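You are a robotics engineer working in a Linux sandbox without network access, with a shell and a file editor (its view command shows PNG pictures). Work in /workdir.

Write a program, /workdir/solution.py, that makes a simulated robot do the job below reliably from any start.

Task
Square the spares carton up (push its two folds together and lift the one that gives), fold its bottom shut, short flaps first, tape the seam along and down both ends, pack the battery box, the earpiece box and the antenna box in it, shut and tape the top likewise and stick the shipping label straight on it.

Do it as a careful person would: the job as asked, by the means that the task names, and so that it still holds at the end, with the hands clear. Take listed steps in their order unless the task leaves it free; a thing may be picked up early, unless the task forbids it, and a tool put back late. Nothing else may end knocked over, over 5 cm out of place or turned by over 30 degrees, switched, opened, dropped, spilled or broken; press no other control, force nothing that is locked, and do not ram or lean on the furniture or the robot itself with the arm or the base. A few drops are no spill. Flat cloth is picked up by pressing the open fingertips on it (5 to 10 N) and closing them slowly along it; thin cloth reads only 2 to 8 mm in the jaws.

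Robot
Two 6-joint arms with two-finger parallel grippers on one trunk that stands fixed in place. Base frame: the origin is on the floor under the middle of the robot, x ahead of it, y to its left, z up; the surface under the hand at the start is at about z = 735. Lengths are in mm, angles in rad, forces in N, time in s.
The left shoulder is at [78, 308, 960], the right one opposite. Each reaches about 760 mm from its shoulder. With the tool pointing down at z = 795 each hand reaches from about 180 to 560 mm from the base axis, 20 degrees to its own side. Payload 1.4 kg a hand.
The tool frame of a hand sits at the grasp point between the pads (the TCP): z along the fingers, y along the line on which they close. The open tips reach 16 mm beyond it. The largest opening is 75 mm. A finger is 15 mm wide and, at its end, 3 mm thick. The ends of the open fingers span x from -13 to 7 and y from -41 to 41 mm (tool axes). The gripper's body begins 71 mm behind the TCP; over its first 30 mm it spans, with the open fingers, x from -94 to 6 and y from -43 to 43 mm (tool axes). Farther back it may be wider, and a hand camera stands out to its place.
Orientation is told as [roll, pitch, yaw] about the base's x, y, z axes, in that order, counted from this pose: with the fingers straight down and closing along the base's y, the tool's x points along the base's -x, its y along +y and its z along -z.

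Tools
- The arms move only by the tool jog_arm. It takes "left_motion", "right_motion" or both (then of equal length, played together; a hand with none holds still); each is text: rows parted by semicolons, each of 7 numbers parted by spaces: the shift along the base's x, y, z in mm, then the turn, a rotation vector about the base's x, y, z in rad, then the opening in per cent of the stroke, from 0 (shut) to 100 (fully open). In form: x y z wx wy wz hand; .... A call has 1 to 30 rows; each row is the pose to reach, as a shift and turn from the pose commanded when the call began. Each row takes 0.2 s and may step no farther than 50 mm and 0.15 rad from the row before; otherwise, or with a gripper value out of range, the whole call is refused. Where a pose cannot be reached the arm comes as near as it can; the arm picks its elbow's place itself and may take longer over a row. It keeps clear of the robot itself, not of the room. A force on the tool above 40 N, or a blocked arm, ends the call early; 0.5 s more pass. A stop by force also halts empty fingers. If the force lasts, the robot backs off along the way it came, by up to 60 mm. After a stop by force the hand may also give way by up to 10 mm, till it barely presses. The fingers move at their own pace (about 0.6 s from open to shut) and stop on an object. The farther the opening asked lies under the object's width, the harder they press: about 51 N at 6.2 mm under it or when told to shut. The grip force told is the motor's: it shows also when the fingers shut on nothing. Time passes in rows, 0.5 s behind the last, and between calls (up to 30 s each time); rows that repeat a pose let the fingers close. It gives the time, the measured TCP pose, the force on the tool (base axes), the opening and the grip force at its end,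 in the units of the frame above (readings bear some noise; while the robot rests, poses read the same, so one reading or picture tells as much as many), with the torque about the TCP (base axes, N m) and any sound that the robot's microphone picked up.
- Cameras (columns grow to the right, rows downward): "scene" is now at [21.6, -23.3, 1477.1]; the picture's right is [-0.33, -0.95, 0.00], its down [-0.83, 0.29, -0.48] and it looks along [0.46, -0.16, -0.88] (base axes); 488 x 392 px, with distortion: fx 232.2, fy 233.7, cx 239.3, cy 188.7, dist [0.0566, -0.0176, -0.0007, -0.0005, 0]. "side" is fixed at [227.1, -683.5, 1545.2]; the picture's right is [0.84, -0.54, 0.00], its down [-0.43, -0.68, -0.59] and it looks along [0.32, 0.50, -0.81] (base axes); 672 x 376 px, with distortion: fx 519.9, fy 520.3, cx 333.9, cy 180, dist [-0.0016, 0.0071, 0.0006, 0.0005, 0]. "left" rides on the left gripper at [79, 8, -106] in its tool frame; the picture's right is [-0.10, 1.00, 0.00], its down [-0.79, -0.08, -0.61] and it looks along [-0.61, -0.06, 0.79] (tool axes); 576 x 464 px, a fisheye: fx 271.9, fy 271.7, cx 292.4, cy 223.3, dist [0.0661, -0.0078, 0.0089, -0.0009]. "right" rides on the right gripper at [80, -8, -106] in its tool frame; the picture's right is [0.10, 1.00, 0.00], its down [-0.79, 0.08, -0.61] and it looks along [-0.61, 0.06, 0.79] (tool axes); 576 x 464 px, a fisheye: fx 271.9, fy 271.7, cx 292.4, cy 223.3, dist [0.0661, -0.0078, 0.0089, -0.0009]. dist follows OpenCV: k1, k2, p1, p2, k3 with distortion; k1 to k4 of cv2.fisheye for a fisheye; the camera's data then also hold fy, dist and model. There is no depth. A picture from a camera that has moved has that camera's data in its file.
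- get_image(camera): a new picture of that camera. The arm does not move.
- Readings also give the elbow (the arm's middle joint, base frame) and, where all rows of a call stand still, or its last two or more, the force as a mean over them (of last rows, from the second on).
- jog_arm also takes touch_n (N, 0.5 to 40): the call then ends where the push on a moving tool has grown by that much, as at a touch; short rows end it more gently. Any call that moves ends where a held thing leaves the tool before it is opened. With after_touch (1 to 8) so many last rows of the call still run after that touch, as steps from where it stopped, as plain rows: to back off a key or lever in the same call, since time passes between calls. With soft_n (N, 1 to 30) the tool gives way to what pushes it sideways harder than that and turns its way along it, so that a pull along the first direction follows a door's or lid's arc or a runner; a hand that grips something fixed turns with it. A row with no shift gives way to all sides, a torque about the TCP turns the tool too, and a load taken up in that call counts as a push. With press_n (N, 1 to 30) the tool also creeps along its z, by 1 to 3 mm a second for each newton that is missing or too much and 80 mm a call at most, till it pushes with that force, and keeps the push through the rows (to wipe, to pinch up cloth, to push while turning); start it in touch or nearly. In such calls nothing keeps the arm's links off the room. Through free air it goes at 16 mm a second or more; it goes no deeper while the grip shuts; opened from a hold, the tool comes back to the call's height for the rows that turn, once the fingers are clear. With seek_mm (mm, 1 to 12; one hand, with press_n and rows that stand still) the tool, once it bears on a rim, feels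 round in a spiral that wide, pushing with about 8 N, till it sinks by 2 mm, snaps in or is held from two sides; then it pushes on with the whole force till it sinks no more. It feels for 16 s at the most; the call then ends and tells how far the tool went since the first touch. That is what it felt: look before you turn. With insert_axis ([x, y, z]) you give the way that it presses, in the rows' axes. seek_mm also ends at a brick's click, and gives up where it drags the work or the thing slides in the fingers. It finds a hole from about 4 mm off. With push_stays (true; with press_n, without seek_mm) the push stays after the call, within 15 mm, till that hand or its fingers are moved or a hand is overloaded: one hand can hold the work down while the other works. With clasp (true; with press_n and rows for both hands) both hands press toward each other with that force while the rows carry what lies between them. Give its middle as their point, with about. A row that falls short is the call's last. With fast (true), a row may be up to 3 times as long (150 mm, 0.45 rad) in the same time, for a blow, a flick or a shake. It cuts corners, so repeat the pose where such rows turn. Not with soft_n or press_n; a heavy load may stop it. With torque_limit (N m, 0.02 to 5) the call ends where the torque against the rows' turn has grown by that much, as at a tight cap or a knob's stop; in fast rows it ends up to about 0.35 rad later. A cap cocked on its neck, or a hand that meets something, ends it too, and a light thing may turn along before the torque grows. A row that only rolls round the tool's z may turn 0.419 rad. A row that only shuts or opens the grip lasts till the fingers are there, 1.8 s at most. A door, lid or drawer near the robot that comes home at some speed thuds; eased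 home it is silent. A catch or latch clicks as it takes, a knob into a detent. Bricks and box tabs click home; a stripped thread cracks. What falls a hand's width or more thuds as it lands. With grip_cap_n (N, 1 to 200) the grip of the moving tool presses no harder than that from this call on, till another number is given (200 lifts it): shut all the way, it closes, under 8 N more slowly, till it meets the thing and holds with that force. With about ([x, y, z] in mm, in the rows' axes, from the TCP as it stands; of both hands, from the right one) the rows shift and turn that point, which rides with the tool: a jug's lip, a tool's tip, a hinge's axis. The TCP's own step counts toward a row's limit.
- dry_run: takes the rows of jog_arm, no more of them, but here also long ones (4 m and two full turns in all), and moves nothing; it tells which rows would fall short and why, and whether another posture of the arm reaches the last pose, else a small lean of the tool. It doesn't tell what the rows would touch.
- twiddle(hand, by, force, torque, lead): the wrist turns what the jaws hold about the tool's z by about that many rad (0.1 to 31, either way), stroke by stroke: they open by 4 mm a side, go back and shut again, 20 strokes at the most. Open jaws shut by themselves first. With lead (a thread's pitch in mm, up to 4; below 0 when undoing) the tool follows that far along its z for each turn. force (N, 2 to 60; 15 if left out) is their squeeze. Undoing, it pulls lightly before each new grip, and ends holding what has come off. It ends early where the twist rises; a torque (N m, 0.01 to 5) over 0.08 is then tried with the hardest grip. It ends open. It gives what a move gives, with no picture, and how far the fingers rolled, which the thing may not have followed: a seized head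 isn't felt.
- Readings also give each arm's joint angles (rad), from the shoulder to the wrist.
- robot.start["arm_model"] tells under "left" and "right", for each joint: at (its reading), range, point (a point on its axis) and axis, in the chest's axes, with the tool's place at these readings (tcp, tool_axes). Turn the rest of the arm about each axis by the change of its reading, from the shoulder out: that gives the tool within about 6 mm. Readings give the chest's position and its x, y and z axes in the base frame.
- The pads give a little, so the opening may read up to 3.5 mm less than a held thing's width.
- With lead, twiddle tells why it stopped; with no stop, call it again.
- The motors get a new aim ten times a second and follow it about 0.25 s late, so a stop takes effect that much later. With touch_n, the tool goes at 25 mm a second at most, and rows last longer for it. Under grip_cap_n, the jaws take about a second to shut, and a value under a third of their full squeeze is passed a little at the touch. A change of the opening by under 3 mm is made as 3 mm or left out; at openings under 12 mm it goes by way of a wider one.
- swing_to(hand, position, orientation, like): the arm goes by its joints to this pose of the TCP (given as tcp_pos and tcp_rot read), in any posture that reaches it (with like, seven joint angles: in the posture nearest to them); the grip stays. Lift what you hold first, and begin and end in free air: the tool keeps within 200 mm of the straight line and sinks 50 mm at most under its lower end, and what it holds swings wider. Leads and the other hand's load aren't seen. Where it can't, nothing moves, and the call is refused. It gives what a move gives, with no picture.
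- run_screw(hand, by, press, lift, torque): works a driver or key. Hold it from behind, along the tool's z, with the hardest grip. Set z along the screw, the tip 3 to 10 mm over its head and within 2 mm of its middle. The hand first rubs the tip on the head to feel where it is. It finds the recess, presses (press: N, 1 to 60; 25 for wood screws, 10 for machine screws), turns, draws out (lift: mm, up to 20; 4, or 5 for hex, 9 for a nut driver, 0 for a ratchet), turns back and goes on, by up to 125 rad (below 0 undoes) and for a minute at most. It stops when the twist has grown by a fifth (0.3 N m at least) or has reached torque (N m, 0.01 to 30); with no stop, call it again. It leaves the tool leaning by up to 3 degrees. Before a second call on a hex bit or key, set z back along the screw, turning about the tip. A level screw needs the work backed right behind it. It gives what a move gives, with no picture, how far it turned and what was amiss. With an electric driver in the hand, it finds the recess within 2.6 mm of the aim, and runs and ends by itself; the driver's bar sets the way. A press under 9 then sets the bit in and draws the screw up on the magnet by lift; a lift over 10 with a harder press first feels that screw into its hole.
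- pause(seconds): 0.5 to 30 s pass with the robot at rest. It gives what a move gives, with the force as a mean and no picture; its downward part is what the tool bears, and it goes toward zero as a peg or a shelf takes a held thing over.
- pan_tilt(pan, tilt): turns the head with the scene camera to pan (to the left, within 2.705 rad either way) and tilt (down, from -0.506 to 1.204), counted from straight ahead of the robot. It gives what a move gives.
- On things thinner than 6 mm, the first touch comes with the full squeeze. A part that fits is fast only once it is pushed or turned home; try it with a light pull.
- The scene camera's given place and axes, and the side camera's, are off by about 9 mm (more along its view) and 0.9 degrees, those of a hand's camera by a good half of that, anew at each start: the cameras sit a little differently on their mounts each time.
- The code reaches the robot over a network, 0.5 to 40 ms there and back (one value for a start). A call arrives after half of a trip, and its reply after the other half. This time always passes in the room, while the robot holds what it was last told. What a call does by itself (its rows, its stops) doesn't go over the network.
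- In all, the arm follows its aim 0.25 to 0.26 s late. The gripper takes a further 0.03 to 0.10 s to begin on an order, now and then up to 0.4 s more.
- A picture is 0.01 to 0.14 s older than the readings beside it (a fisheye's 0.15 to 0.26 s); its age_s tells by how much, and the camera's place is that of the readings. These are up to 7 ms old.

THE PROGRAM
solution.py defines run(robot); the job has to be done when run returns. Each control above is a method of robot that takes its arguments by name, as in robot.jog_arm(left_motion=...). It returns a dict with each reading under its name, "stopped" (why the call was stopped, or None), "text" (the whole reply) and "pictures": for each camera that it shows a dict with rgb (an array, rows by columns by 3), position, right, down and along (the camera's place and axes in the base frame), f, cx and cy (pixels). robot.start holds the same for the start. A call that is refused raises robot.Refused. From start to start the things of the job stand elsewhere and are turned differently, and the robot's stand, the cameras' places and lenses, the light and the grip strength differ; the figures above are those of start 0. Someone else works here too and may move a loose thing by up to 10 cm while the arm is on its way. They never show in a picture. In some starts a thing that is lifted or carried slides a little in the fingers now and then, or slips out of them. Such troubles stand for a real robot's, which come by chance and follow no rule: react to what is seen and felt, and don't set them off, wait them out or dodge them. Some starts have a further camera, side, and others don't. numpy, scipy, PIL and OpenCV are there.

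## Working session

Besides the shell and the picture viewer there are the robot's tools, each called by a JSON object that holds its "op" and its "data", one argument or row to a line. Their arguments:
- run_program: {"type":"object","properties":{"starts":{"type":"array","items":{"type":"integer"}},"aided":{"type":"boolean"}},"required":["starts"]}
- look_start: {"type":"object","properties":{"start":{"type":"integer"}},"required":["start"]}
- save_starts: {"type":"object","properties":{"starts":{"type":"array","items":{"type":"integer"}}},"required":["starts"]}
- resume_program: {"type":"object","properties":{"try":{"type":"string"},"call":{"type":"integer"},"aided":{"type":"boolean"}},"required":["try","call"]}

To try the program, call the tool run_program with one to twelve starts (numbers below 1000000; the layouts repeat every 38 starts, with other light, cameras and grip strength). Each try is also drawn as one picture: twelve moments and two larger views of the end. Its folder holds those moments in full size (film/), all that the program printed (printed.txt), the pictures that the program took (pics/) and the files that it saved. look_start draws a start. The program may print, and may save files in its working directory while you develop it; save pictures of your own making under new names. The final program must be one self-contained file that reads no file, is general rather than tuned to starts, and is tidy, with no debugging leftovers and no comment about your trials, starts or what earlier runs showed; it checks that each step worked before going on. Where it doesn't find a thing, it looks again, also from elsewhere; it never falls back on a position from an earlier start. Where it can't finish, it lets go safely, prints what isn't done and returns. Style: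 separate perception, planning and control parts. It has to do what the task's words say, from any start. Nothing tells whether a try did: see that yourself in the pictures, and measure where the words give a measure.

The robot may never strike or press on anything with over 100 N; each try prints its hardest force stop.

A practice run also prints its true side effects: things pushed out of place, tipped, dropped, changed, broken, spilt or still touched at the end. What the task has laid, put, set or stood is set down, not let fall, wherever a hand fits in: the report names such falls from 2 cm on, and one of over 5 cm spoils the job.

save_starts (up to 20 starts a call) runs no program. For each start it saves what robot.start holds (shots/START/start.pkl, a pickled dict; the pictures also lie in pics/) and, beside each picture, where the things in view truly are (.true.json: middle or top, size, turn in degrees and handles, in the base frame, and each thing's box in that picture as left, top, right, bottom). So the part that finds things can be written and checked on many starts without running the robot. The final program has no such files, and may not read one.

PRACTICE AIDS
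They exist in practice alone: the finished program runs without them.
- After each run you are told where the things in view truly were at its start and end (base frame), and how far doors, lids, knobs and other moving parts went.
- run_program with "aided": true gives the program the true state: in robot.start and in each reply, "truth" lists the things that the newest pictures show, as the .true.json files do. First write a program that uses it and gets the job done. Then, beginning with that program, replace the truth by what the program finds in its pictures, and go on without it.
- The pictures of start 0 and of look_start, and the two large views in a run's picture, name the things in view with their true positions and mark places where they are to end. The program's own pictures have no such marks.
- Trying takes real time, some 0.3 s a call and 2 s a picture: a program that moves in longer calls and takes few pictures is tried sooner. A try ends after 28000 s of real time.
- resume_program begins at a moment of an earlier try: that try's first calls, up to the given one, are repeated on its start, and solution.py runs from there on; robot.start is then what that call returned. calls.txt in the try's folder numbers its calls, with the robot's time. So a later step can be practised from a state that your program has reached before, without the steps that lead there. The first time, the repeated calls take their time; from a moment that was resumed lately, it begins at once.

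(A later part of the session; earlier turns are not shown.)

{"op": "run_program", "data": {
  "starts": [2006,2004,1045,4,18,0,11,27,15,35],
  "aided": true
}}

```text
start 2006: the program ran to its end; ended at 235 s after 143 calls; force stops 0; side effects: none; picture: runs/127_start2006/film.png
truly, at the start (base frame, mm): spares carton middle [378.0, -159.0, 737.0], turned -68.0 degrees; battery box middle [296.0, 177.0, 749.0], turned -69.0 degrees; spares carton inside top [336.0, -175.0, 823.0], turned -68.0 degrees; earpiece box middle [503.0, 55.0, 751.0], turned -156.0 degrees; antenna box middle [541.0, 181.0, 748.0], turned -9.0 degrees; shipping label middle [608.0, 64.0, 810.0], turned -104.0 degrees; spares carton left bottom flap middle [281.0, -159.0, 744.0], turned to 0.0 degrees (shut 90.0, open 0.0); spares carton front bottom flap middle [290.0, -193.0, 737.0], turned to 0.0 degrees (shut 90.0, open 0.0); spares carton left wall middle [365.0, -126.0, 744.0], turned to 2.0 degrees (shut 90.0, open 0.0); spares carton left top flap middle [448.0, -93.0, 744.0], turned to 0.0 degrees (shut 90.0, open 0.0); spares carton back bottom flap middle [353.0, -351.0, 747.0], turned to 0.0 degrees (shut 90.0, open 0.0); spares carton back wall middle [440.0, -317.0, 747.0], turned to 178.0 degrees (shut 90.0, open 0.0); spares carton front top flap middle [465.0, -124.0, 737.0], turned to 0.0 degrees (shut 90.0, open 0.0); spares carton right bottom flap middle [370.0, -383.0, 740.0], turned to -0.0 degrees (shut 90.0, open 0.0); spares carton right wall middle [453.0, -350.0, 740.0], turned to 2.0 degrees (shut 90.0, open 0.0); spares carton back top flap middle [527.0, -282.0, 747.0], turned to 0.0 degrees (shut 90.0, open 0.0)
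truly, at the end (base frame, mm): spares carton middle [410.0, -177.0, 737.0], turned -98.0 degrees; battery box middle [296.0, 177.0, 749.0], turned -69.0 degrees; spares carton inside top [366.0, -171.0, 823.0], turned -98.0 degrees; earpiece box middle [414.0, 141.0, 751.0], turned -156.0 degrees; antenna box middle [541.0, 181.0, 748.0], turned -9.0 degrees; shipping label middle [608.0, 64.0, 810.0], turned -104.0 degrees; red tape gun middle [426.0, -610.0, 764.0], turned 41.0 degrees; spares carton right bottom flap middle [306.0, -280.0, 823.0], turned to 0.0 degrees (shut 90.0, open 0.0); spares carton right wall middle [395.0, -292.0, 824.0], turned to 94.0 degrees (shut 90.0, open 0.0); spares carton right top flap middle [484.0, -304.0, 823.0], turned to -0.0 degrees (shut 90.0, open 0.0); spares carton back bottom flap middle [319.0, -153.0, 910.0], turned to 0.0 degrees (shut 90.0, open 0.0); spares carton back wall middle [412.0, -165.0, 910.0], turned to 86.0 degrees (shut 90.0, open 0.0); spares carton back top flap middle [505.0, -178.0, 910.0], turned to 0.0 degrees (shut 90.0, open 0.0); spares carton left bottom flap middle [338.0, -39.0, 823.0], turned to 0.0 degrees (shut 90.0, open 0.0)
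truly, parts that move: spares carton left bottom flap turns from 90 (shut) to 0 (open) degrees: 0 at the start, 0 to 0 on the way, 0 at the end; spares carton front bottom flap turns from 90 (shut) to 0 (open) degrees: 0 at the start, 0 to 0.1 on the way, 0.1 at the end; spares carton left wall turns from 90 (shut) to 0 (open) degrees: 2 at the start, 2 to 135 on the way, 94 at the end; spares carton left top flap turns from 90 (shut) to 0 (open) degrees: 0 at the start, 0 to 0 on the way, 0 at the end; spares carton back bottom flap turns from 90 (shut) to 0 (open) degrees: 0 at the start, 0 to 0 on the way, 0 at the end; spares carton back wall turns from 90 (shut) to 0 (open) degrees: 178 at the start, 45 to 178 on the way, 86 at the end; spares carton front top flap turns from 90 (shut) to 0 (open) degrees: 0 at the start, 0 to 0.3 on the way, 0.3 at the end; spares carton right bottom flap turns from 90 (shut) to 0 (open) degrees: -0 at the start, -0 to -0 on the way, 0 at the end

start 2004: the program ran to its end; ended at 236 s after 143 calls; force stops 0; side effects: none; picture: runs/127_start2004/film.png
truly, at the start (base frame, mm): spares carton middle [432.0, -117.0, 737.0], turned -75.0 degrees; battery box middle [319.0, 130.0, 749.0], turned -111.0 degrees; spares carton inside top [389.0, -129.0, 823.0], turned -75.0 degrees; earpiece box middle [474.0, 83.0, 751.0], turned -88.0 degrees; antenna box middle [442.0, 235.0, 748.0], turned -121.0 degrees; shipping label middle [645.0, 165.0, 810.0], turned -118.0 degrees; spares carton left bottom flap middle [336.0, -107.0, 744.0], turned to 0.0 degrees (shut 90.0, open 0.0); spares carton front bottom flap middle [342.0, -142.0, 737.0], turned to 0.0 degrees (shut 90.0, open 0.0); spares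 carton left wall middle [423.0, -83.0, 744.0], turned to 2.0 degrees (shut 90.0, open 0.0); spares carton back bottom flap middle [386.0, -306.0, 747.0], turned to 0.0 degrees (shut 90.0, open 0.0); spares carton back wall middle [477.0, -281.0, 747.0], turned to 178.0 degrees (shut 90.0, open 0.0); spares carton left top flap middle [510.0, -60.0, 744.0], turned to 0.0 degrees (shut 90.0, open 0.0); spares carton front top flap middle [523.0, -92.0, 737.0], turned to 0.0 degrees (shut 90.0, open 0.0); spares carton back top flap middle [567.0, -256.0, 747.0], turned to 0.0 degrees (shut 90.0, open 0.0); red tape gun middle [515.0, -491.0, 764.0], turned 9.0 degrees
truly, at the end (base frame, mm): spares carton middle [466.0, -117.0, 737.0], turned -93.0 degrees; battery box middle [319.0, 130.0, 749.0], turned -111.0 degrees; spares carton inside top [421.0, -115.0, 823.0], turned -93.0 degrees; earpiece box middle [532.0, 198.0, 751.0], turned -58.0 degrees; antenna box middle [442.0, 235.0, 748.0], turned -121.0 degrees; shipping label middle [645.0, 165.0, 810.0], turned -118.0 degrees; red tape gun middle [417.0, -578.0, 764.0], turned 42.0 degrees; spares carton right bottom flap middle [370.0, -228.0, 823.0], turned to 0.0 degrees (shut 90.0, open 0.0); spares carton right wall middle [460.0, -233.0, 824.0], turned to 94.0 degrees (shut 90.0, open 0.0); spares carton left bottom flap middle [383.0, 15.0, 823.0], turned to 0.0 degrees (shut 90.0, open 0.0); spares carton left wall middle [473.0, 10.0, 823.0], turned to 94.0 degrees (shut 90.0, open 0.0); spares carton right top flap middle [550.0, -238.0, 823.0], turned to 0.0 degrees (shut 90.0, open 0.0)
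truly, parts that move: spares carton left bottom flap turns from 90 (shut) to 0 (open) degrees: 0 at the start, 0 to 0 on the way, 0 at the end; spares carton front bottom flap turns from 90 (shut) to 0 (open) degrees: 0 at the start, 0 to 0.1 on the way, 0.1 at the end; spares carton left wall turns from 90 (shut) to 0 (open) degrees: 2 at the start, 2 to 135 on the way, 94 at the end; spares carton back bottom flap turns from 90 (shut) to 0 (open) degrees: 0 at the start, 0 to 0 on the way, 0 at the end; spares carton back wall turns from 90 (shut) to 0 (open) degrees: 178 at the start, 45 to 178 on the way, 86 at the end; spares carton left top flap turns from 90 (shut) to 0 (open) degrees: 0 at the start, 0 to 0 on the way, 0 at the end; spares carton front top flap turns from 90 (shut) to 0 (open) degrees: 0 at the start, 0 to 0.1 on the way, 0.1 at the end; spares carton back top flap turns from 90 (shut) to 0 (open) degrees: 0 at the start, 0 to 0 on the way, 0 at the end

start 1045: the program ran to its end; ended at 259 s after 151 calls; force stops 0; side effects: none; picture: runs/127_start1045/film.png
truly, at the start (base frame, mm): spares carton middle [421.0, -137.0, 737.0], turned -84.0 degrees; battery box middle [276.0, 40.0, 749.0], turned -165.0 degrees; spares carton inside top [376.0, -142.0, 823.0], turned -84.0 degrees; earpiece box middle [465.0, 57.0, 751.0], turned 20.0 degrees; antenna box middle [415.0, 178.0, 748.0], turned -32.0 degrees; shipping label middle [576.0, 100.0, 810.0], turned -69.0 degrees; spares carton front bottom flap middle [327.0, -148.0, 737.0], turned to 0.0 degrees (shut 90.0, open 0.0); spares carton back bottom flap middle [346.0, -316.0, 747.0], turned to 0.0 degrees (shut 90.0, open 0.0); spares carton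 left bottom flap middle [327.0, -112.0, 744.0], turned to 0.0 degrees (shut 90.0, open 0.0); spares carton back wall middle [439.0, -306.0, 747.0], turned to 178.0 degrees (shut 90.0, open 0.0); spares carton left wall middle [417.0, -102.0, 744.0], turned to 2.0 degrees (shut 90.0, open 0.0); spares carton right bottom flap middle [353.0, -351.0, 740.0], turned to -0.0 degrees (shut 90.0, open 0.0); spares carton right wall middle [443.0, -341.0, 740.0], turned to 2.0 degrees (shut 90.0, open 0.0); spares carton front top flap middle [514.0, -127.0, 737.0], turned to 0.0 degrees (shut 90.0, open 0.0); spares carton left top flap middle [506.0, -93.0, 744.0], turned to 0.0 degrees (shut 90.0, open 0.0); spares carton back top flap middle [532.0, -296.0, 747.0], turned to 0.0 degrees (shut 90.0, open 0.0)
truly, at the end (base frame, mm): spares carton middle [447.0, -181.0, 737.0], turned -89.0 degrees; battery box middle [266.0, 61.0, 749.0], turned -136.0 degrees; spares carton inside top [402.0, -182.0, 823.0], turned -89.0 degrees; earpiece box middle [368.0, 109.0, 751.0], turned -40.0 degrees; antenna box middle [415.0, 178.0, 748.0], turned -32.0 degrees; shipping label middle [576.0, 100.0, 810.0], turned -69.0 degrees; red tape gun middle [371.0, -630.0, 764.0], turned 42.0 degrees; spares carton right bottom flap middle [358.0, -298.0, 823.0], turned to -0.0 degrees (shut 90.0, open 0.0); spares carton right wall middle [448.0, -297.0, 824.0], turned to 94.0 degrees (shut 90.0, open 0.0); spares carton right top flap middle [538.0, -296.0, 823.0], turned to -0.0 degrees (shut 90.0, open 0.0); spares carton back bottom flap middle [353.0, -170.0, 910.0], turned to 0.0 degrees (shut 90.0, open 0.0); spares carton back wall middle [447.0, -169.0, 910.0], turned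 to 86.0 degrees (shut 90.0, open 0.0); label feeder middle [600.0, 109.0, 772.0], turned -69.0 degrees; spares carton front bottom flap middle [353.0, -182.0, 737.0], turned to 0.0 degrees (shut 90.0, open 0.0)
truly, parts that move: spares carton front bottom flap turns from 90 (shut) to 0 (open) degrees: 0 at the start, 0 to 0 on the way, 0 at the end; spares carton back bottom flap turns from 90 (shut) to 0 (open) degrees: 0 at the start, 0 to 0 on the way, 0 at the end; spares carton left bottom flap turns from 90 (shut) to 0 (open) degrees: 0 at the start, 0 to 0 on the way, 0 at the end; spares carton back wall turns from 90 (shut) to 0 (open) degrees: 178 at the start, 45 to 178 on the way, 86 at the end; spares carton left wall turns from 90 (shut) to 0 (open) degrees: 2 at the start, 2 to 135 on the way, 94 at the end; spares carton right bottom flap turns from 90 (shut) to 0 (open) degrees: -0 at the start, -0 to -0 on the way, -0 at the end; spares carton right wall turns from 90 (shut) to 0 (open) degrees: 2 at the start, 2 to 135 on the way, 94 at the end; spares carton front top flap turns from 90 (shut) to 0 (open) degrees: 0 at the start, 0 to 0.1 on the way, 0.1 at the end

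start 4: the program ran to its end; ended at 245 s after 156 calls; force stops 0; side effects: none; picture: runs/127_start4/film.png
truly, at the start (base frame, mm): spares carton middle [378.0, -79.0, 737.0], turned -73.0 degrees; battery box middle [313.0, 308.0, 749.0], turned -88.0 degrees; spares carton inside top [336.0, -92.0, 823.0], turned -73.0 degrees; earpiece box middle [397.0, 179.0, 751.0], turned 120.0 degrees; antenna box middle [423.0, 290.0, 748.0], turned -28.0 degrees; shipping label middle [558.0, 172.0, 810.0], turned -64.0 degrees; spares carton left bottom flap middle [282.0, -72.0, 744.0], turned to 0.0 degrees (shut 90.0, open 0.0); spares carton left wall middle [368.0, -45.0, 744.0], turned to 2.0 degrees (shut 90.0, open 0.0); spares carton front bottom flap middle [289.0, -107.0, 737.0], turned to 0.0 degrees (shut 90.0, open 0.0); spares carton left top flap middle [454.0, -19.0, 744.0], turned to 0.0 degrees (shut 90.0, open 0.0); spares carton front top flap middle [468.0, -51.0, 737.0], turned to 0.0 degrees (shut 90.0, open 0.0); spares carton back bottom flap middle [339.0, -269.0, 747.0], turned to 0.0 degrees (shut 90.0, open 0.0); spares carton back wall middle [428.0, -241.0, 747.0], turned to 178.0 degrees (shut 90.0, open 0.0); spares carton right bottom flap middle [353.0, -301.0, 740.0], turned to -0.0 degrees (shut 90.0, open 0.0); spares carton right wall middle [439.0, -275.0, 740.0], turned to 2.0 degrees (shut 90.0, open 0.0); spares carton back top flap middle [518.0, -214.0, 747.0], turned to 0.0 degrees (shut 90.0, open 0.0)
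truly, at the end (base frame, mm): spares carton middle [418.0, -92.0, 737.0], turned -91.0 degrees; battery box middle [313.0, 308.0, 749.0], turned -88.0 degrees; spares carton inside top [373.0, -92.0, 823.0], turned -91.0 degrees; earpiece box middle [369.0, 190.0, 751.0], turned 120.0 degrees; antenna box middle [423.0, 290.0, 748.0], turned -28.0 degrees; shipping label middle [558.0, 172.0, 810.0], turned -64.0 degrees; red tape gun middle [419.0, -530.0, 765.0], turned 41.0 degrees; spares carton left bottom flap middle [329.0, 37.0, 823.0], turned to 0.0 degrees (shut 90.0, open 0.0); spares carton right bottom flap middle [326.0, -207.0, 823.0], turned to 0.0 degrees (shut 90.0, open 0.0); label feeder middle [581.0, 184.0, 772.0], turned -64.0 degrees; spares carton left wall middle [419.0, 36.0, 823.0], turned to 94.0 degrees (shut 90.0, open 0.0); spares carton right wall middle [416.0, -208.0, 824.0], turned to 94.0 degrees (shut 90.0, open 0.0); spares carton left top flap middle [509.0, 35.0, 823.0], turned to 0.0 degrees (shut 90.0, open 0.0); spares carton right top flap middle [506.0, -209.0, 823.0], turned to 0.0 degrees (shut 90.0, open 0.0)
truly, parts that move: spares carton left bottom flap turns from 90 (shut) to 0 (open) degrees: 0 at the start, 0 to 0 on the way, 0 at the end; spares carton left wall turns from 90 (shut) to 0 (open) degrees: 2 at the start, 2 to 135 on the way, 94 at the end; spares carton front bottom flap turns from 90 (shut) to 0 (open) degrees: 0 at the start, 0 to 0 on the way, 0 at the end; spares carton left top flap turns from 90 (shut) to 0 (open) degrees: 0 at the start, 0 to 0 on the way, 0 at the end; spares carton front top flap turns from 90 (shut) to 0 (open) degrees: 0 at the start, 0 to 0.1 on the way, 0 at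 the end; spares carton back bottom flap turns from 90 (shut) to 0 (open) degrees: 0 at the start, 0 to 0 on the way, 0 at the end; spares carton back wall turns from 90 (shut) to 0 (open) degrees: 178 at the start, 45 to 178 on the way, 86 at the end; spares carton right bottom flap turns from 90 (shut) to 0 (open) degrees: -0 at the start, -0 to -0 on the way, 0 at the end

start 18: the program ran to its end; ended at 318 s after 186 calls; force stops 0; side effects: none; picture: runs/127_start18/film.png
truly, at the start (base frame, mm): spares carton middle [515.0, -261.0, 737.0], turned -92.0 degrees; battery box middle [454.0, -61.0, 749.0], turned -18.0 degrees; spares carton inside top [471.0, -259.0, 823.0], turned -92.0 degrees; earpiece box middle [604.0, -65.0, 751.0], turned -56.0 degrees; antenna box middle [442.0, 84.0, 748.0], turned 110.0 degrees; shipping label middle [718.0, 52.0, 810.0], turned -73.0 degrees; spares carton left bottom flap middle [426.0, -223.0, 744.0], turned to 0.0 degrees (shut 90.0, open 0.0); spares carton front bottom flap middle [421.0, -258.0, 737.0], turned to 0.0 degrees (shut 90.0, open 0.0); spares carton left wall middle [516.0, -226.0, 744.0], turned to 2.0 degrees (shut 90.0, open 0.0); spares carton back bottom flap middle [417.0, -428.0, 747.0], turned to 0.0 degrees (shut 90.0, open 0.0); spares carton right bottom flap middle [419.0, -463.0, 740.0], turned to -0.0 degrees (shut 90.0, open 0.0); spares carton back wall middle [510.0, -430.0, 747.0], turned to 178.0 degrees (shut 90.0, open 0.0); spares carton left top flap middle [606.0, -228.0, 744.0], turned to 0.0 degrees (shut 90.0, open 0.0); spares carton front top flap middle [609.0, -263.0, 737.0], turned to 0.0 degrees (shut 90.0, open 0.0); spares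 carton right wall middle [509.0, -466.0, 740.0], turned to 2.0 degrees (shut 90.0, open 0.0); spares carton back top flap middle [604.0, -433.0, 747.0], turned to 0.0 degrees (shut 90.0, open 0.0)
truly, at the end (base frame, mm): spares carton middle [448.0, -249.0, 737.0], turned -85.0 degrees; battery box middle [614.0, 129.0, 749.0], turned -16.0 degrees; spares carton inside top [403.0, -253.0, 823.0], turned -85.0 degrees; earpiece box middle [599.0, 53.0, 751.0], turned -27.0 degrees; antenna box middle [520.0, 127.0, 748.0], turned 110.0 degrees; shipping label middle [718.0, 52.0, 810.0], turned -73.0 degrees; spares carton right bottom flap middle [369.0, -376.0, 824.0], turned to 0.0 degrees (shut 90.0, open 0.0); spares carton right wall middle [459.0, -368.0, 824.0], turned to 91.7 degrees (shut 90.0, open 0.0); spares carton back bottom flap middle [354.0, -253.0, 910.0], turned to 0.0 degrees (shut 90.0, open 0.0); spares carton back wall middle [447.0, -244.0, 910.0], turned to 88.3 degrees (shut 90.0, open 0.0); red tape gun middle [496.0, -683.0, 764.0], turned 14.0 degrees; spares carton right top flap middle [548.0, -360.0, 824.0], turned to 0.0 degrees (shut 90.0, open 0.0); spares carton front bottom flap middle [354.0, -258.0, 737.0], turned to 0.0 degrees (shut 90.0, open 0.0); spares carton back top flap middle [541.0, -235.0, 910.0], turned to 0.0 degrees (shut 90.0, open 0.0); spares carton left bottom flap middle [347.0, -133.0, 824.0], turned to -0.0 degrees (shut 90.0, open 0.0)
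truly, parts that move: spares carton left bottom flap turns from 90 (shut) to 0 (open) degrees: 0 at the start, 0 to 0 on the way, -0 at the end; spares carton front bottom flap turns from 90 (shut) to 0 (open) degrees: 0 at the start, 0 to 0 on the way, 0 at the end; spares carton left wall turns from 90 (shut) to 0 (open) degrees: 2 at the start, 2 to 134 on the way, 91.7 at the end; spares carton back bottom flap turns from 90 (shut) to 0 (open) degrees: 0 at the start, 0 to 0 on the way, 0 at the end; spares carton right bottom flap turns from 90 (shut) to 0 (open) degrees: -0 at the start, -0 to -0 on the way, 0 at the end; spares carton back wall turns from 90 (shut) to 0 (open) degrees: 178 at the start, 46 to 178 on the way, 88.3 at the end; spares carton left top flap turns from 90 (shut) to 0 (open) degrees: 0 at the start, 0 to 0 on the way, -0 at the end; spares carton front top flap turns from 90 (shut) to 0 (open) degrees: 0 at the start, 0 to 0 on the way, 0 at the end
#94 Trouble: the battery box is not between the fingers.

start 0: the program ran to its end; ended at 299 s after 176 calls; force stops 0; side effects: none; picture: runs/127_start0/film.png
truly, at the start (base frame, mm): battery box middle [464.0, -25.0, 749.0], turned 2.0 degrees; spares carton inside top [455.0, -195.0, 823.0], turned -90.0 degrees; earpiece box middle [484.0, 137.0, 751.0], turned 156.0 degrees; antenna box middle [388.0, 114.0, 748.0], turned -113.0 degrees; shipping label middle [650.0, 50.0, 810.0], turned -90.0 degrees; spares carton left bottom flap middle [410.0, -160.0, 744.0], turned to 0.0 degrees (shut 90.0, open 0.0); spares carton front bottom flap middle [406.0, -195.0, 737.0], turned to 0.0 degrees (shut 90.0, open 0.0); spares carton left wall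 middle [500.0, -160.0, 744.0], turned to 2.0 degrees (shut 90.0, open 0.0); spares carton back bottom flap middle [406.0, -365.0, 747.0], turned to 0.0 degrees (shut 90.0, open 0.0); spares carton right bottom flap middle [410.0, -400.0, 740.0], turned to -0.0 degrees (shut 90.0, open 0.0); spares carton back wall middle [500.0, -365.0, 747.0], turned to 178.0 degrees (shut 90.0, open 0.0); spares carton left top flap middle [590.0, -160.0, 744.0], turned to 0.0 degrees (shut 90.0, open 0.0); spares carton front top flap middle [594.0, -195.0, 737.0], turned to 0.0 degrees (shut 90.0, open 0.0); spares carton right wall middle [500.0, -400.0, 740.0], turned to 2.0 degrees (shut 90.0, open 0.0); spares carton back top flap middle [594.0, -365.0, 747.0], turned to 0.0 degrees (shut 90.0, open 0.0)
truly, at the end (base frame, mm): spares carton middle [449.0, -194.0, 737.0], turned -90.0 degrees; battery box middle [464.0, 149.0, 749.0], turned 61.0 degrees; spares carton inside top [404.0, -194.0, 823.0], turned -90.0 degrees; earpiece box middle [579.0, 164.0, 751.0], turned 157.0 degrees; antenna box middle [396.0, 191.0, 752.0], turned -124.0 degrees; shipping label middle [650.0, 50.0, 810.0], turned -90.0 degrees; red tape gun middle [430.0, -636.0, 764.0], turned 33.0 degrees; spares carton right bottom flap middle [359.0, -310.0, 823.0], turned to 0.0 degrees (shut 90.0, open 0.0); spares carton right wall middle [449.0, -310.0, 824.0], turned to 94.0 degrees (shut 90.0, open 0.0); spares carton back bottom flap middle [355.0, -182.0, 910.0], turned to 0.0 degrees (shut 90.0, open 0.0); spares carton right top flap middle [539.0, -309.0, 823.0], turned to 0.0 degrees (shut 90.0, open 0.0); spares carton back wall middle [449.0, -182.0, 910.0], turned to 86.0 degrees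 (shut 90.0, open 0.0); spares carton front bottom flap middle [355.0, -194.0, 737.0], turned to 0.1 degrees (shut 90.0, open 0.0); spares carton back top flap middle [542.0, -181.0, 910.0], turned to 0.0 degrees (shut 90.0, open 0.0)
truly, parts that move: spares carton left bottom flap turns from 90 (shut) to 0 (open) degrees: 0 at the start, 0 to 0 on the way, -0 at the end; spares carton front bottom flap turns from 90 (shut) to 0 (open) degrees: 0 at the start, 0 to 0.1 on the way, 0.1 at the end; spares carton left wall turns from 90 (shut) to 0 (open) degrees: 2 at the start, 2 to 135 on the way, 94 at the end; spares carton back bottom flap turns from 90 (shut) to 0 (open) degrees: 0 at the start, 0 to 0 on the way, 0 at the end; spares carton right bottom flap turns from 90 (shut) to 0 (open) degrees: -0 at the start, -0 to -0 on the way, 0 at the end; spares carton back wall turns from 90 (shut) to 0 (open) degrees: 178 at the start, 45 to 178 on the way, 86 at the end; spares carton left top flap turns from 90 (shut) to 0 (open) degrees: 0 at the start, 0 to 0 on the way, -0 at the end; spares carton front top flap turns from 90 (shut) to 0 (open) degrees: 0 at the start, 0 to 0 on the way, 0 at the end

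start 11: the program ran to its end; ended at 338 s after 195 calls; force stops 0; side effects: none; picture: runs/127_start11/film.png
truly, at the start (base frame, mm): spares carton middle [474.0, -201.0, 737.0], turned -92.0 degrees; battery box middle [440.0, -18.0, 749.0], turned 174.0 degrees; spares carton inside top [430.0, -199.0, 823.0], turned -92.0 degrees; earpiece box middle [542.0, 96.0, 751.0], turned 19.0 degrees; antenna box middle [455.0, 97.0, 748.0], turned -101.0 degrees; shipping label middle [636.0, 9.0, 810.0], turned -88.0 degrees; spares carton left bottom flap middle [386.0, -162.0, 744.0], turned to 0.0 degrees (shut 90.0, open 0.0); spares carton front bottom flap middle [380.0, -197.0, 737.0], turned to 0.0 degrees (shut 90.0, open 0.0); spares carton left wall middle [476.0, -166.0, 744.0], turned to 2.0 degrees (shut 90.0, open 0.0); spares carton back bottom flap middle [373.0, -367.0, 747.0], turned to 0.0 degrees (shut 90.0, open 0.0); spares carton back wall middle [467.0, -371.0, 747.0], turned to 178.0 degrees (shut 90.0, open 0.0); spares carton left top flap middle [565.0, -170.0, 744.0], turned to 0.0 degrees (shut 90.0, open 0.0); spares carton front top flap middle [568.0, -205.0, 737.0], turned to 0.0 degrees (shut 90.0, open 0.0); spares carton back top flap middle [561.0, -375.0, 747.0], turned to 0.0 degrees (shut 90.0, open 0.0); label feeder middle [662.0, 10.0, 772.0], turned -88.0 degrees
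truly, at the end (base frame, mm): spares carton middle [457.0, -192.0, 737.0], turned -80.0 degrees; battery box middle [355.0, 110.0, 749.0], turned -157.0 degrees; spares carton inside top [413.0, -200.0, 823.0], turned -80.0 degrees; earpiece box middle [555.0, 120.0, 751.0], turned 22.0 degrees; antenna box middle [472.0, 153.0, 748.0], turned -101.0 degrees; shipping label middle [636.0, 9.0, 810.0], turned -88.0 degrees; spares carton right bottom flap middle [389.0, -322.0, 823.0], turned to -0.0 degrees (shut 90.0, open 0.0); red tape gun middle [443.0, -632.0, 764.0], turned 33.0 degrees; spares carton right wall middle [477.0, -306.0, 824.0], turned to 94.0 degrees (shut 90.0, open 0.0); spares carton back bottom flap middle [362.0, -197.0, 910.0], turned to 0.0 degrees (shut 90.0, open 0.0); spares carton back wall middle [455.0, -180.0, 910.0], turned to 86.0 degrees (shut 90.0, open 0.0); spares carton right top flap middle [566.0, -290.0, 823.0], turned to 0.0 degrees (shut 90.0, open 0.0); spares carton front bottom flap middle [364.0, -209.0, 737.0], turned to 0.0 degrees (shut 90.0, open 0.0)
truly, parts that move: spares carton left bottom flap turns from 90 (shut) to 0 (open) degrees: 0 at the start, 0 to 0 on the way, -0 at the end; spares carton front bottom flap turns from 90 (shut) to 0 (open) degrees: 0 at the start, 0 to 0 on the way, 0 at the end; spares carton left wall turns from 90 (shut) to 0 (open) degrees: 2 at the start, 2 to 135 on the way, 94 at the end; spares carton back bottom flap turns from 90 (shut) to 0 (open) degrees: 0 at the start, 0 to 0 on the way, 0 at the end; spares carton back wall turns from 90 (shut) to 0 (open) degrees: 178 at the start, 45 to 178 on the way, 86 at the end; spares carton left top flap turns from 90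 (shut) to 0 (open) degrees: 0 at the start, 0 to 0 on the way, 0 at the end; spares carton front top flap turns from 90 (shut) to 0 (open) degrees: 0 at the start, 0 to 0.1 on the way, 0.1 at the end; spares carton back top flap turns from 90 (shut) to 0 (open) degrees: 0 at the start, 0 to 0 on the way, 0 at the end

start 27: the program ran to its end; ended at 278 s after 167 calls; force stops 0; side effects: none; picture: runs/127_start27/film.png
truly, at the start (base frame, mm): spares carton middle [400.0, -195.0, 737.0], turned -90.0 degrees; battery box middle [413.0, -3.0, 749.0], turned -147.0 degrees; spares carton inside top [355.0, -195.0, 823.0], turned -90.0 degrees; earpiece box middle [492.0, 173.0, 751.0], turned 6.0 degrees; antenna box middle [275.0, 130.0, 748.0], turned -44.0 degrees; shipping label middle [550.0, 50.0, 810.0], turned -90.0 degrees; spares carton left bottom flap middle [310.0, -160.0, 744.0], turned to 0.0 degrees (shut 90.0, open 0.0); spares carton front bottom flap middle [306.0, -195.0, 737.0], turned to 0.0 degrees (shut 90.0, open 0.0); spares carton left wall middle [400.0, -160.0, 744.0], turned to 2.0 degrees (shut 90.0, open 0.0); spares carton back bottom flap middle [306.0, -365.0, 747.0], turned to 0.0 degrees (shut 90.0, open 0.0); spares carton left top flap middle [490.0, -160.0, 744.0], turned to 0.0 degrees (shut 90.0, open 0.0); spares carton front top flap middle [494.0, -195.0, 737.0], turned to 0.0 degrees (shut 90.0, open 0.0); spares carton back wall middle [400.0, -365.0, 747.0], turned to 178.0 degrees (shut 90.0, open 0.0); spares carton right bottom flap middle [310.0, -400.0, 740.0], turned to -0.0 degrees (shut 90.0, open 0.0); spares carton right wall middle [400.0, -400.0, 740.0], turned to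 2.0 degrees (shut 90.0, open 0.0); spares carton back top flap middle [494.0, -365.0, 747.0], turned to 0.0 degrees (shut 90.0, open 0.0)
truly, at the end (base frame, mm): spares carton middle [403.0, -225.0, 737.0], turned -98.0 degrees; battery box middle [366.0, 132.0, 749.0], turned -147.0 degrees; spares carton inside top [359.0, -219.0, 823.0], turned -98.0 degrees; earpiece box middle [492.0, 173.0, 751.0], turned 6.0 degrees; antenna box middle [259.0, 122.0, 748.0], turned -73.0 degrees; shipping label middle [550.0, 50.0, 810.0], turned -90.0 degrees; red tape gun middle [371.0, -656.0, 764.0], turned 37.0 degrees; spares carton right bottom flap middle [297.0, -328.0, 823.0], turned to 0.0 degrees (shut 90.0, open 0.0); spares carton right wall middle [386.0, -341.0, 824.0], turned to 93.3 degrees (shut 90.0, open 0.0); spares carton right top flap middle [475.0, -354.0, 823.0], turned to -0.0 degrees (shut 90.0, open 0.0); spares carton back bottom flap middle [311.0, -202.0, 910.0], turned to 0.0 degrees (shut 90.0, open 0.0); spares carton back wall middle [404.0, -215.0, 910.0], turned to 86.7 degrees (shut 90.0, open 0.0); spares carton back top flap middle [497.0, -229.0, 910.0], turned to 0.0 degrees (shut 90.0, open 0.0); spares carton front bottom flap middle [310.0, -211.0, 737.0], turned to 0.0 degrees (shut 90.0, open 0.0); spares carton front top flap middle [496.0, -239.0, 737.0], turned to 0.1 degrees (shut 90.0, open 0.0)
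truly, parts that move: spares carton left bottom flap turns from 90 (shut) to 0 (open) degrees: 0 at the start, 0 to 0 on the way, -0 at the end; spares carton front bottom flap turns from 90 (shut) to 0 (open) degrees: 0 at the start, 0 to 0 on the way, 0 at the end; spares carton left wall turns from 90 (shut) to 0 (open) degrees: 2 at the start, 2 to 134.7 on the way, 93.3 at the end; spares carton back bottom flap turns from 90 (shut) to 0 (open) degrees: 0 at the start, 0 to 0 on the way, 0 at the end; spares carton left top flap turns from 90 (shut) to 0 (open) degrees: 0 at the start, 0 to 0 on the way, 0 at the end; spares carton front top flap turns from 90 (shut) to 0 (open) degrees: 0 at the start, 0 to 0.1 on the way, 0.1 at the end; spares carton back wall turns from 90 (shut) to 0 (open) degrees: 178 at the start, 45.3 to 178 on the way, 86.7 at the end; spares carton right bottom flap turns from 90 (shut) to 0 (open) degrees: -0 at the start, -0 to -0 on the way, 0 at the end

start 15: the program ran to its end; ended at 302 s after 191 calls; force stops 1, the hardest at 40 N; side effects: none; picture: runs/127_start15/film.png
truly, at the start (base frame, mm): spares carton middle [408.0, -106.0, 737.0], turned -5.0 degrees; battery box middle [398.0, 149.0, 749.0], turned -104.0 degrees; spares carton inside top [404.0, -150.0, 823.0], turned -5.0 degrees; earpiece box middle [457.0, 266.0, 751.0], turned 28.0 degrees; antenna box middle [347.0, 303.0, 748.0], turned 59.0 degrees; shipping label middle [592.0, 280.0, 810.0], turned -105.0 degrees; spares carton left wall middle [373.0, -103.0, 744.0], turned to 2.0 degrees (shut 90.0, open 0.0); spares carton left top flap middle [380.0, -13.0, 744.0], turned to 0.0 degrees (shut 90.0, open 0.0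); spares carton left bottom flap middle [365.0, -193.0, 744.0], turned to 0.0 degrees (shut 90.0, open 0.0); spares carton front top flap middle [416.0, -12.0, 737.0], turned to 0.0 degrees (shut 90.0, open 0.0); spares carton front bottom flap middle [400.0, -199.0, 737.0], turned to 0.0 degrees (shut 90.0, open 0.0); label feeder middle [617.0, 274.0, 772.0], turned -105.0 degrees; spares carton back wall middle [577.0, -120.0, 747.0], turned to 178.0 degrees (shut 90.0, open 0.0); spares carton back top flap middle [585.0, -27.0, 747.0], turned to 0.0 degrees (shut 90.0, open 0.0); spares carton back bottom flap middle [569.0, -214.0, 747.0], turned to 0.0 degrees (shut 90.0, open 0.0); spares carton right bottom flap middle [605.0, -213.0, 740.0], turned to -0.0 degrees (shut 90.0, open 0.0)
truly, at the end (base frame, mm): spares carton middle [454.0, -74.0, 737.0], turned -89.0 degrees; battery box middle [358.0, 179.0, 749.0], turned -164.0 degrees; spares carton inside top [409.0, -75.0, 823.0], turned -89.0 degrees; earpiece box middle [457.0, 266.0, 751.0], turned 28.0 degrees; antenna box middle [347.0, 303.0, 748.0], turned 59.0 degrees; shipping label middle [592.0, 280.0, 810.0], turned -105.0 degrees; red tape gun middle [416.0, -531.0, 765.0], turned 42.0 degrees; spares carton left bottom flap middle [361.0, 52.0, 823.0], turned to 0.0 degrees (shut 90.0, open 0.0); label feeder middle [617.0, 274.0, 772.0], turned -105.0 degrees; spares carton left wall middle [451.0, 53.0, 823.0], turned to 93.7 degrees (shut 90.0, open 0.0); spares carton right bottom flap middle [366.0, -192.0, 823.0], turned to -0.0 degrees (shut 90.0, open 0.0); spares carton right wall middle [456.0, -190.0, 824.0], turned to 93.7 degrees (shut 90.0, open 0.0); spares carton left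 top flap middle [541.0, 55.0, 823.0], turned to 0.3 degrees (shut 90.0, open 0.0)
truly, parts that move: spares carton left wall turns from 90 (shut) to 0 (open) degrees: 2 at the start, 2 to 134.9 on the way, 93.7 at the end; spares carton left top flap turns from 90 (shut) to 0 (open) degrees: 0 at the start, 0 to 0.4 on the way, 0.3 at the end; spares carton left bottom flap turns from 90 (shut) to 0 (open) degrees: 0 at the start, 0 to 0 on the way, 0 at the end; spares carton front top flap turns from 90 (shut) to 0 (open) degrees: 0 at the start, 0 to 0 on the way, 0 at the end; spares carton front bottom flap turns from 90 (shut) to 0 (open) degrees: 0 at the start, 0 to 0 on the way, 0 at the end; spares carton back wall turns from 90 (shut) to 0 (open) degrees: 178 at the start, 45.1 to 178 on the way, 86.3 at the end; spares carton back top flap turns from 90 (shut) to 0 (open) degrees: 0 at the start, -0.3 to 0 on the way, -0.2 at the end; spares carton back bottom flap turns from 90 (shut) to 0 (open) degrees: 0 at the start, 0 to 0.5 on the way, 0.4 at the end
#146 Trouble: a move ended early: stopped in row 3 (left hand): the force on the tool passed it

start 35: the program ran to its end; ended at 239 s after 140 calls; force stops 0; side effects: none; picture: runs/127_start35/film.png
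truly, at the start (base frame, mm): spares carton middle [360.0, -89.0, 737.0], turned -82.0 degrees; battery box middle [339.0, 114.0, 749.0], turned 107.0 degrees; spares carton inside top [316.0, -95.0, 823.0], turned -82.0 degrees; earpiece box middle [393.0, 228.0, 751.0], turned 94.0 degrees; antenna box middle [500.0, 185.0, 748.0], turned 65.0 degrees; shipping label middle [641.0, 160.0, 810.0], turned -106.0 degrees; spares carton left bottom flap middle [266.0, -67.0, 744.0], turned to 0.0 degrees (shut 90.0, open 0.0); spares carton left wall middle [355.0, -54.0, 744.0], turned to 2.0 degrees (shut 90.0, open 0.0); spares carton front bottom flap middle [267.0, -102.0, 737.0], turned to 0.0 degrees (shut 90.0, open 0.0); spares carton back bottom flap middle [291.0, -270.0, 747.0], turned to 0.0 degrees (shut 90.0, open 0.0); spares carton back wall middle [384.0, -257.0, 747.0], turned to 178.0 degrees (shut 90.0, open 0.0); spares carton left top flap middle [444.0, -42.0, 744.0], turned to 0.0 degrees (shut 90.0, open 0.0); spares carton front top flap middle [453.0, -76.0, 737.0], turned to 0.0 degrees (shut 90.0, open 0.0); spares carton back top flap middle [477.0, -244.0, 747.0], turned to 0.0 degrees (shut 90.0, open 0.0); label feeder middle [666.0, 153.0, 772.0], turned -106.0 degrees
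truly, at the end (base frame, mm): spares carton middle [454.0, -116.0, 737.0], turned -89.0 degrees; battery box middle [339.0, 114.0, 749.0], turned 107.0 degrees; spares carton inside top [410.0, -117.0, 823.0], turned -89.0 degrees; earpiece box middle [393.0, 228.0, 751.0], turned 94.0 degrees; antenna box middle [506.0, 224.0, 748.0], turned 65.0 degrees; shipping label middle [641.0, 160.0, 810.0], turned -106.0 degrees; red tape gun middle [419.0, -579.0, 764.0], turned 41.0 degrees; spares carton right bottom flap middle [366.0, -233.0, 823.0], turned to -0.0 degrees (shut 90.0, open 0.0); spares carton right wall middle [456.0, -232.0, 824.0], turned to 94.0 degrees (shut 90.0, open 0.0); spares carton left bottom flap middle [363.0, 10.0, 823.0], turned to -0.0 degrees (shut 90.0, open 0.0); spares carton left wall middle [453.0, 11.0, 823.0], turned to 94.0 degrees (shut 90.0, open 0.0); spares carton right top flap middle [546.0, -231.0, 823.0], turned to -0.0 degrees (shut 90.0, open 0.0)
truly, parts that move: spares carton left bottom flap turns from 90 (shut) to 0 (open) degrees: 0 at the start, 0 to 0 on the way, -0 at the end; spares carton left wall turns from 90 (shut) to 0 (open) degrees: 2 at the start, 2 to 135 on the way, 94 at the end; spares carton front bottom flap turns from 90 (shut) to 0 (open) degrees: 0 at the start, 0 to 0.1 on the way, 0.1 at the end; spares carton back bottom flap turns from 90 (shut) to 0 (open) degrees: 0 at the start, 0 to 0 on the way, 0 at the end; spares carton back wall turns from 90 (shut) to 0 (open) degrees: 178 at the start, 45 to 178 on the way, 86 at the end; spares carton left top flap turns from 90 (shut) to 0 (open) degrees: 0 at the start, 0 to 0 on the way, -0 at the end; spares carton front top flap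 turns from 90 (shut) to 0 (open) degrees: 0 at the start, 0 to 0 on the way, 0 at the end; spares carton back top flap turns from 90 (shut) to 0 (open) degrees: 0 at the start, 0 to 0 on the way, 0 at the end
```

```bash
cd /workdir && grep -E "^SQ|Trace|Error|^!!" runs/127_start*/log.txt | cut -c1-200
```

```text
runs/127_start0/log.txt:SQ 18 4.9 lag 2.0 [0.1]
runs/127_start1045/log.txt:SQ 16 4.7 lag 3.1 []
runs/127_start11/log.txt:SQ 16 4.6 lag 3.9 []
runs/127_start15/log.txt:!! Trouble: a move ended early: stopped in row 3 (left hand): the force on the tool passed its limit at 40 N (the readings are from after the stop); the commanded pose is now 
runs/127_start15/log.txt:SQ 16 3.8 lag 4.9 []
runs/127_start18/log.txt:!! Trouble: the battery box is not between the fingers.
runs/127_start18/log.txt:SQ 18 4.8 lag 4.6 [0.6]
runs/127_start2004/log.txt:SQ 18 5.3 lag 1.5 [-0.2]
runs/127_start2006/log.txt:SQ 18 5.3 lag 5.6 [-0.3]
runs/127_start27/log.txt:SQ 16 5.2 lag 4.2 []
runs/127_start35/log.txt:SQ 16 3.8 lag 2.5 []
runs/127_start4/log.txt:SQ 16 5.3 lag -0.3 []
```

```bash
cd /workdir && export OMP_NUM_THREADS=1 PYTHONPATH=$PYTHONPATH:lab:tmp && W=170 lab/lg.sh 127/15 130 147; W=130 lab/lg.sh 127/0 77 140 | grep -v "SEE carton"; grep -n "^def parking_moves" -B32 -A42 src/planning.py
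```

```text
#130 t170 drag L[440 -31 769] F[-3 2 3] R[456 -339 765] F[4 1 4] | 438 -98 -77.0 <2.0
#131 t171 drag L[455 -31 769] F[-3 2 4] R[440 -338 765] F[4 0 3] | 447 -96 -82.0 <2.0
#132 t172 drag L[468 -32 770] F[3 -2 3] R[423 -336 764] F[3 0 5] | 454 -96 -88.0 <2.0
#133 t172 drag L[480 -32 770] F[-6 4 5] R[406 -331 764] F[6 0 2] | 460 -96 -93.0 <2.0
#134 t174 drag L[464 -28 798] F[2 -1 -2] R[413 -332 800] F[2 -1 -2] | 455 -94 -91.0 <2.0
== 2 square the carton up @134 t174 cpu30 real212
 SEE carton 458 -93 -90.6 <3.3 | true 455 -94 -91.0 <-1.0
 SEE battery box 362 180 16.6 | true 358 179 -164.0
 SEE earpiece box 462 268 28.6 | true 457 266 28.0
 SEE antenna box 351 303 58.8 | true 347 303 59.0
#141 t186 raise_wall L[453 59 819] F[0 0 4] | 455 -94 -91.0 <2.0
#142 t188 raise_wall R[453 -408 819] F[5 -2 -1] 
#144 t190 meet_folds L[448 63 753] F[-4 3 7] R[446 -402 752] F[-3 1 6] 
#145 t191 meet_folds L[448 63 754] F[-5 6 7] R[447 -399 752] F[-1 -1 4] 
#146 t192 meet_folds L[451 42 759] F[0 0 1] R[447 -394 754] F[0 -1 0] STOP stopped in row 3 (left hand): the force on the tool passed its limit at 40 N (the readings are 
!! Trouble: a move ended early: stopped in row 3 (left hand): the force on the tool passed its limit at 40 N (the readings are from after the stop); the commanded pose is
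#147 t193 let_go L[451 42 759] F[0 0 1] R[448 -393 753] F[-1 0 1] 
 SEE gun 433 -627 33.9 | true 430 -636 33.0
== 2 square the carton up @77 t94 cpu10 real99
 SEE battery box 464 -23 1.7 | true 464 -25 2.0
 SEE earpiece box 484 138 156.5 | true 484 137 156.0
 SEE antenna box 388 115 66.3 | true 388 114 -113.0
#82 t102 grip_box L[381 96 819] F[0 1 1] w60.2 
#84 t104 grip_box L[390 92 776] F[-1 0 3] w60.2 
#85 t108 grip_box L[382 96 769] F[1 -1 1] w25.9 
#86 t110 slide_box L[358 124 769] F[2 -2 1] w25.9 
#87 t113 slide_box L[352 127 816] F[1 -1 -1] w48.0 
== 2 square the carton up @87 t113 cpu15 real125
 SEE battery box 464 -23 1.8 | true 464 -25 2.0
 SEE earpiece box 484 138 156.5 | true 484 137 155.0
 SEE antenna box 396 195 56.6 | true 396 191 -124.0
#93 t122 grip_box L[478 124 823] F[3 -2 0] w74.9 
#95 t124 grip_box L[482 133 774] F[0 0 1] w74.9 | None
#96 t128 grip_box L[480 134 772] F[-1 0 1] w48.6 
#97 t130 slide_box L[550 110 773] F[-5 2 0] w48.6 
#98 t132 slide_box L[548 111 817] F[-1 0 0] w63.7 
== 2 square the carton up @98 t132 cpu20 real152
 SEE battery box 464 -23 1.9 | true 464 -25 2.0
 SEE earpiece box 554 114 156.4 | true 554 112 155.0
 SEE antenna box 397 195 55.5 | true 396 191 -124.0
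#104 t142 grip_box L[542 102 823] F[-2 1 1] w74.6 
#106 t144 grip_box L[544 102 775] F[1 0 0] w74.6 | 500 -195 -90.0 <2.0
#107 t148 grip_box L[545 102 774] F[1 0 2] w48.6 
#108 t150 slide_box L[573 164 773] F[-5 1 0] w48.6 
#109 t152 slide_box L[572 164 817] F[-4 1 -1] w63.7 
== 2 square the carton up @109 t152 cpu25 real176
 SEE battery box 464 -23 1.9 | true 464 -25 2.0
 SEE earpiece box 578 165 157.4 | true 579 164 157.0
 SEE antenna box 396 195 56.3 | true 396 191 -124.0
#115 t161 grip_box L[451 -42 822] F[-6 6 0] w74.6 
#117 t163 grip_box L[453 -46 774] F[-1 1 1] w74.6 
#118 t167 grip_box L[452 -43 772] F[1 0 0] w51.8 
#119 t171 slide_box L[458 131 768] F[-4 2 0] w51.8 
#120 t173 slide_box L[454 135 815] F[0 0 -1] w65.9 
== 2 square the carton up @120 t173 cpu29 real199
 SEE battery box 464 150 61.4 | true 464 149 61.0
 SEE earpiece box 578 165 157.6 | true 579 164 157.0
 SEE antenna box 397 195 56.6 | true 396 191 -124.0
#126 t184 drag L[490 -138 810] F[2 -3 0] 
#127 t186 drag R[500 -433 798] F[1 -1 0] 
#129 t187 drag L[490 -140 777] F[0 0 1] R[501 -435 763] F[-3 2 2] 
#130 t188 drag L[488 -140 774] F[1 -1 4] R[501 -434 764] F[-2 1 6] 
#131 t190 drag L[474 -144 773] F[3 0 4] R[487 -436 764] F[7 -2 4] | 491 -196 -90.0 <2.0
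#132 t190 drag L[458 -147 773] F[4 0 4] R[474 -439 764] F[5 1 5] | 478 -198 -89.0 <2.0
#133 t191 drag L[442 -150 774] F[4 -1 5] R[458 -442 764] F[5 0 6] | 463 -200 -89.0 <2.0
#134 t192 drag L[426 -152 774] F[4 -1 3] R[442 -445 764] F[6 -2 5] | 450 -203 -89.0 <2.0
#135 t194 drag L[425 -148 805] F[0 0 -1] R[435 -440 793] F[3 -1 -2] | 450 -203 -90.0 <2.0
== 2 square the carton up @135 t194 cpu33 real219
 SEE battery box 464 150 61.4 | true 464 149 61.0
 SEE earpiece box 578 165 157.8 | true 579 164 157.0
798-        return cartons + tubes + leaning + fingers + rolling_blocks(self.rolling, self.packing)[::2]
799-
800-
801-def box_gaps(box, spots, obstacles):
802-    """The least gap between the box and the obstacles, for each of its spots (x, y, yaw)."""
803-    rim = box.local(outline(box.faces()[4:], 5))
804-    return np.min([obstacle.gap(at_spots(spots, rim)).min(-1) for obstacle in obstacles], 0)
805-
806-
807-def pair_gaps(box, spots, other, other_spots):
808-    """The gap between two boxes, for each pair of their spots."""
809-    rim = at_spots(spots, box.local(outline(box.faces()[4:5], 4))) - at_spots(other_spots, ZERO[None])
810-    return beyond((rim @ rz(other_spots[..., 2]))[..., :2], other.size[:2] / 2).min(-1)
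811-
812-
813-def parking_ways(box, keep_out, obstacles, layout):
814-    """The best ways for a box, with their costs: to a spot out of the way, on the table, within reach and not far."""
815-    moves = grid(range(-360, 301, 15), range(-120, 301, 15), range(-60, 91, 30)).T
816-    middles = box.origin + moves * vec(1, 1, 0)
817-    inside, free = layout.table.inside(middles), np.all([part.gap(middles + 10 * EZ) > 5 for part in keep_out], 0)
818-    moves, inside = (values[(inside > 28) & free | ~moves.any(-1)] for values in (moves, inside))
819-    ways, moved = box.spot + moves[:, None] * np.linspace(0.15, 1, 6)[:, None], moves.any(-1)
820-    gaps, later = box_gaps(box, ways[:, -1], keep_out), lowered(layout.obstacles, 14) + layout.packing.blocks()
821-    grasp = ease('left', *box_grasps(box, ways[:, -1]), tool_balls(opening_for(box, [])), later).reshape(-1, 2).max(-1)
822-    lacks = (np.maximum(14 + 12 * moved - gaps, 0) + 5 * np.maximum(10 - gaps, 0)
823-             + 100 * np.maximum(0.15 + 0.2 * moved - grasp, 0) + 25 * (grasp < 0.05)
824-             + moved * (np.maximum(8 - box_gaps(box, ways, obstacles).min(-1), 0) + 0.3 * np.maximum(45 - inside, 0)))
825-    costs = norm(moves * vec(1, 1, 1.5)) + 100 * moved + 20 * lacks
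826-    best = np.argsort(costs)[:150]
827-    return ways[best], costs[best]
828-
829-
830:def parking_moves(boxes, keep_out, obstacles, layout):
831-    """The boxes that have to be slid aside, each with its goal, in an order that keeps them off one another."""
832-    ways, costs = zip(*(parking_ways(box, keep_out, obstacles, layout) for box in boxes))
833-    moved = [(way[:, -1] != box.spot).any(-1) for box, way in zip(boxes, ways)]
834-
835-    def spread(values, *axes):
836-        return np.expand_dims(values.T if axes[0] > axes[-1] else values, tuple(set(range(len(boxes))) - set(axes)))
837-
838-    def hindrance(i, j):
839-        """For box i moving before box j."""
840-        first = pair_gaps(boxes[i], ways[i], boxes[j], boxes[j].spot).min(-1)
841-        second = pair_gaps(boxes[j], ways[j], boxes[i], ways[i][:, None, -1:])
842-        wanted, gaps = 22 + 10 * (moved[i][:, None] | moved[j]), second[..., -1]
843-        lacks = 2 * (np.maximum(8 - first, 0)[:, None] + np.maximum(8 - second.min(-1), 0) + np.maximum(18 - gaps, 0))
844-        return spread(20 * (lacks + np.maximum(wanted - gaps, 0)), i, j)
845-
846-    numbers = range(len(boxes))
847-    hindrances = {pair: hindrance(*pair) for pair in permutations(numbers, 2)}
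848-    alone = sum(spread(costs[i], i) for i in numbers)
849-    totals = {order: alone + sum(map(hindrances.get, combinations(order, 2))) for order in permutations(numbers)}
850-    order = min(totals, key=lambda order: totals[order].min())
851-    picks = np.unravel_index(totals[order].argmin(), alone.shape)
852-    return [(boxes[i], Box(*ways[i][picks[i], -1], boxes[i].name)) for i in order if moved[i][picks[i]]]
```

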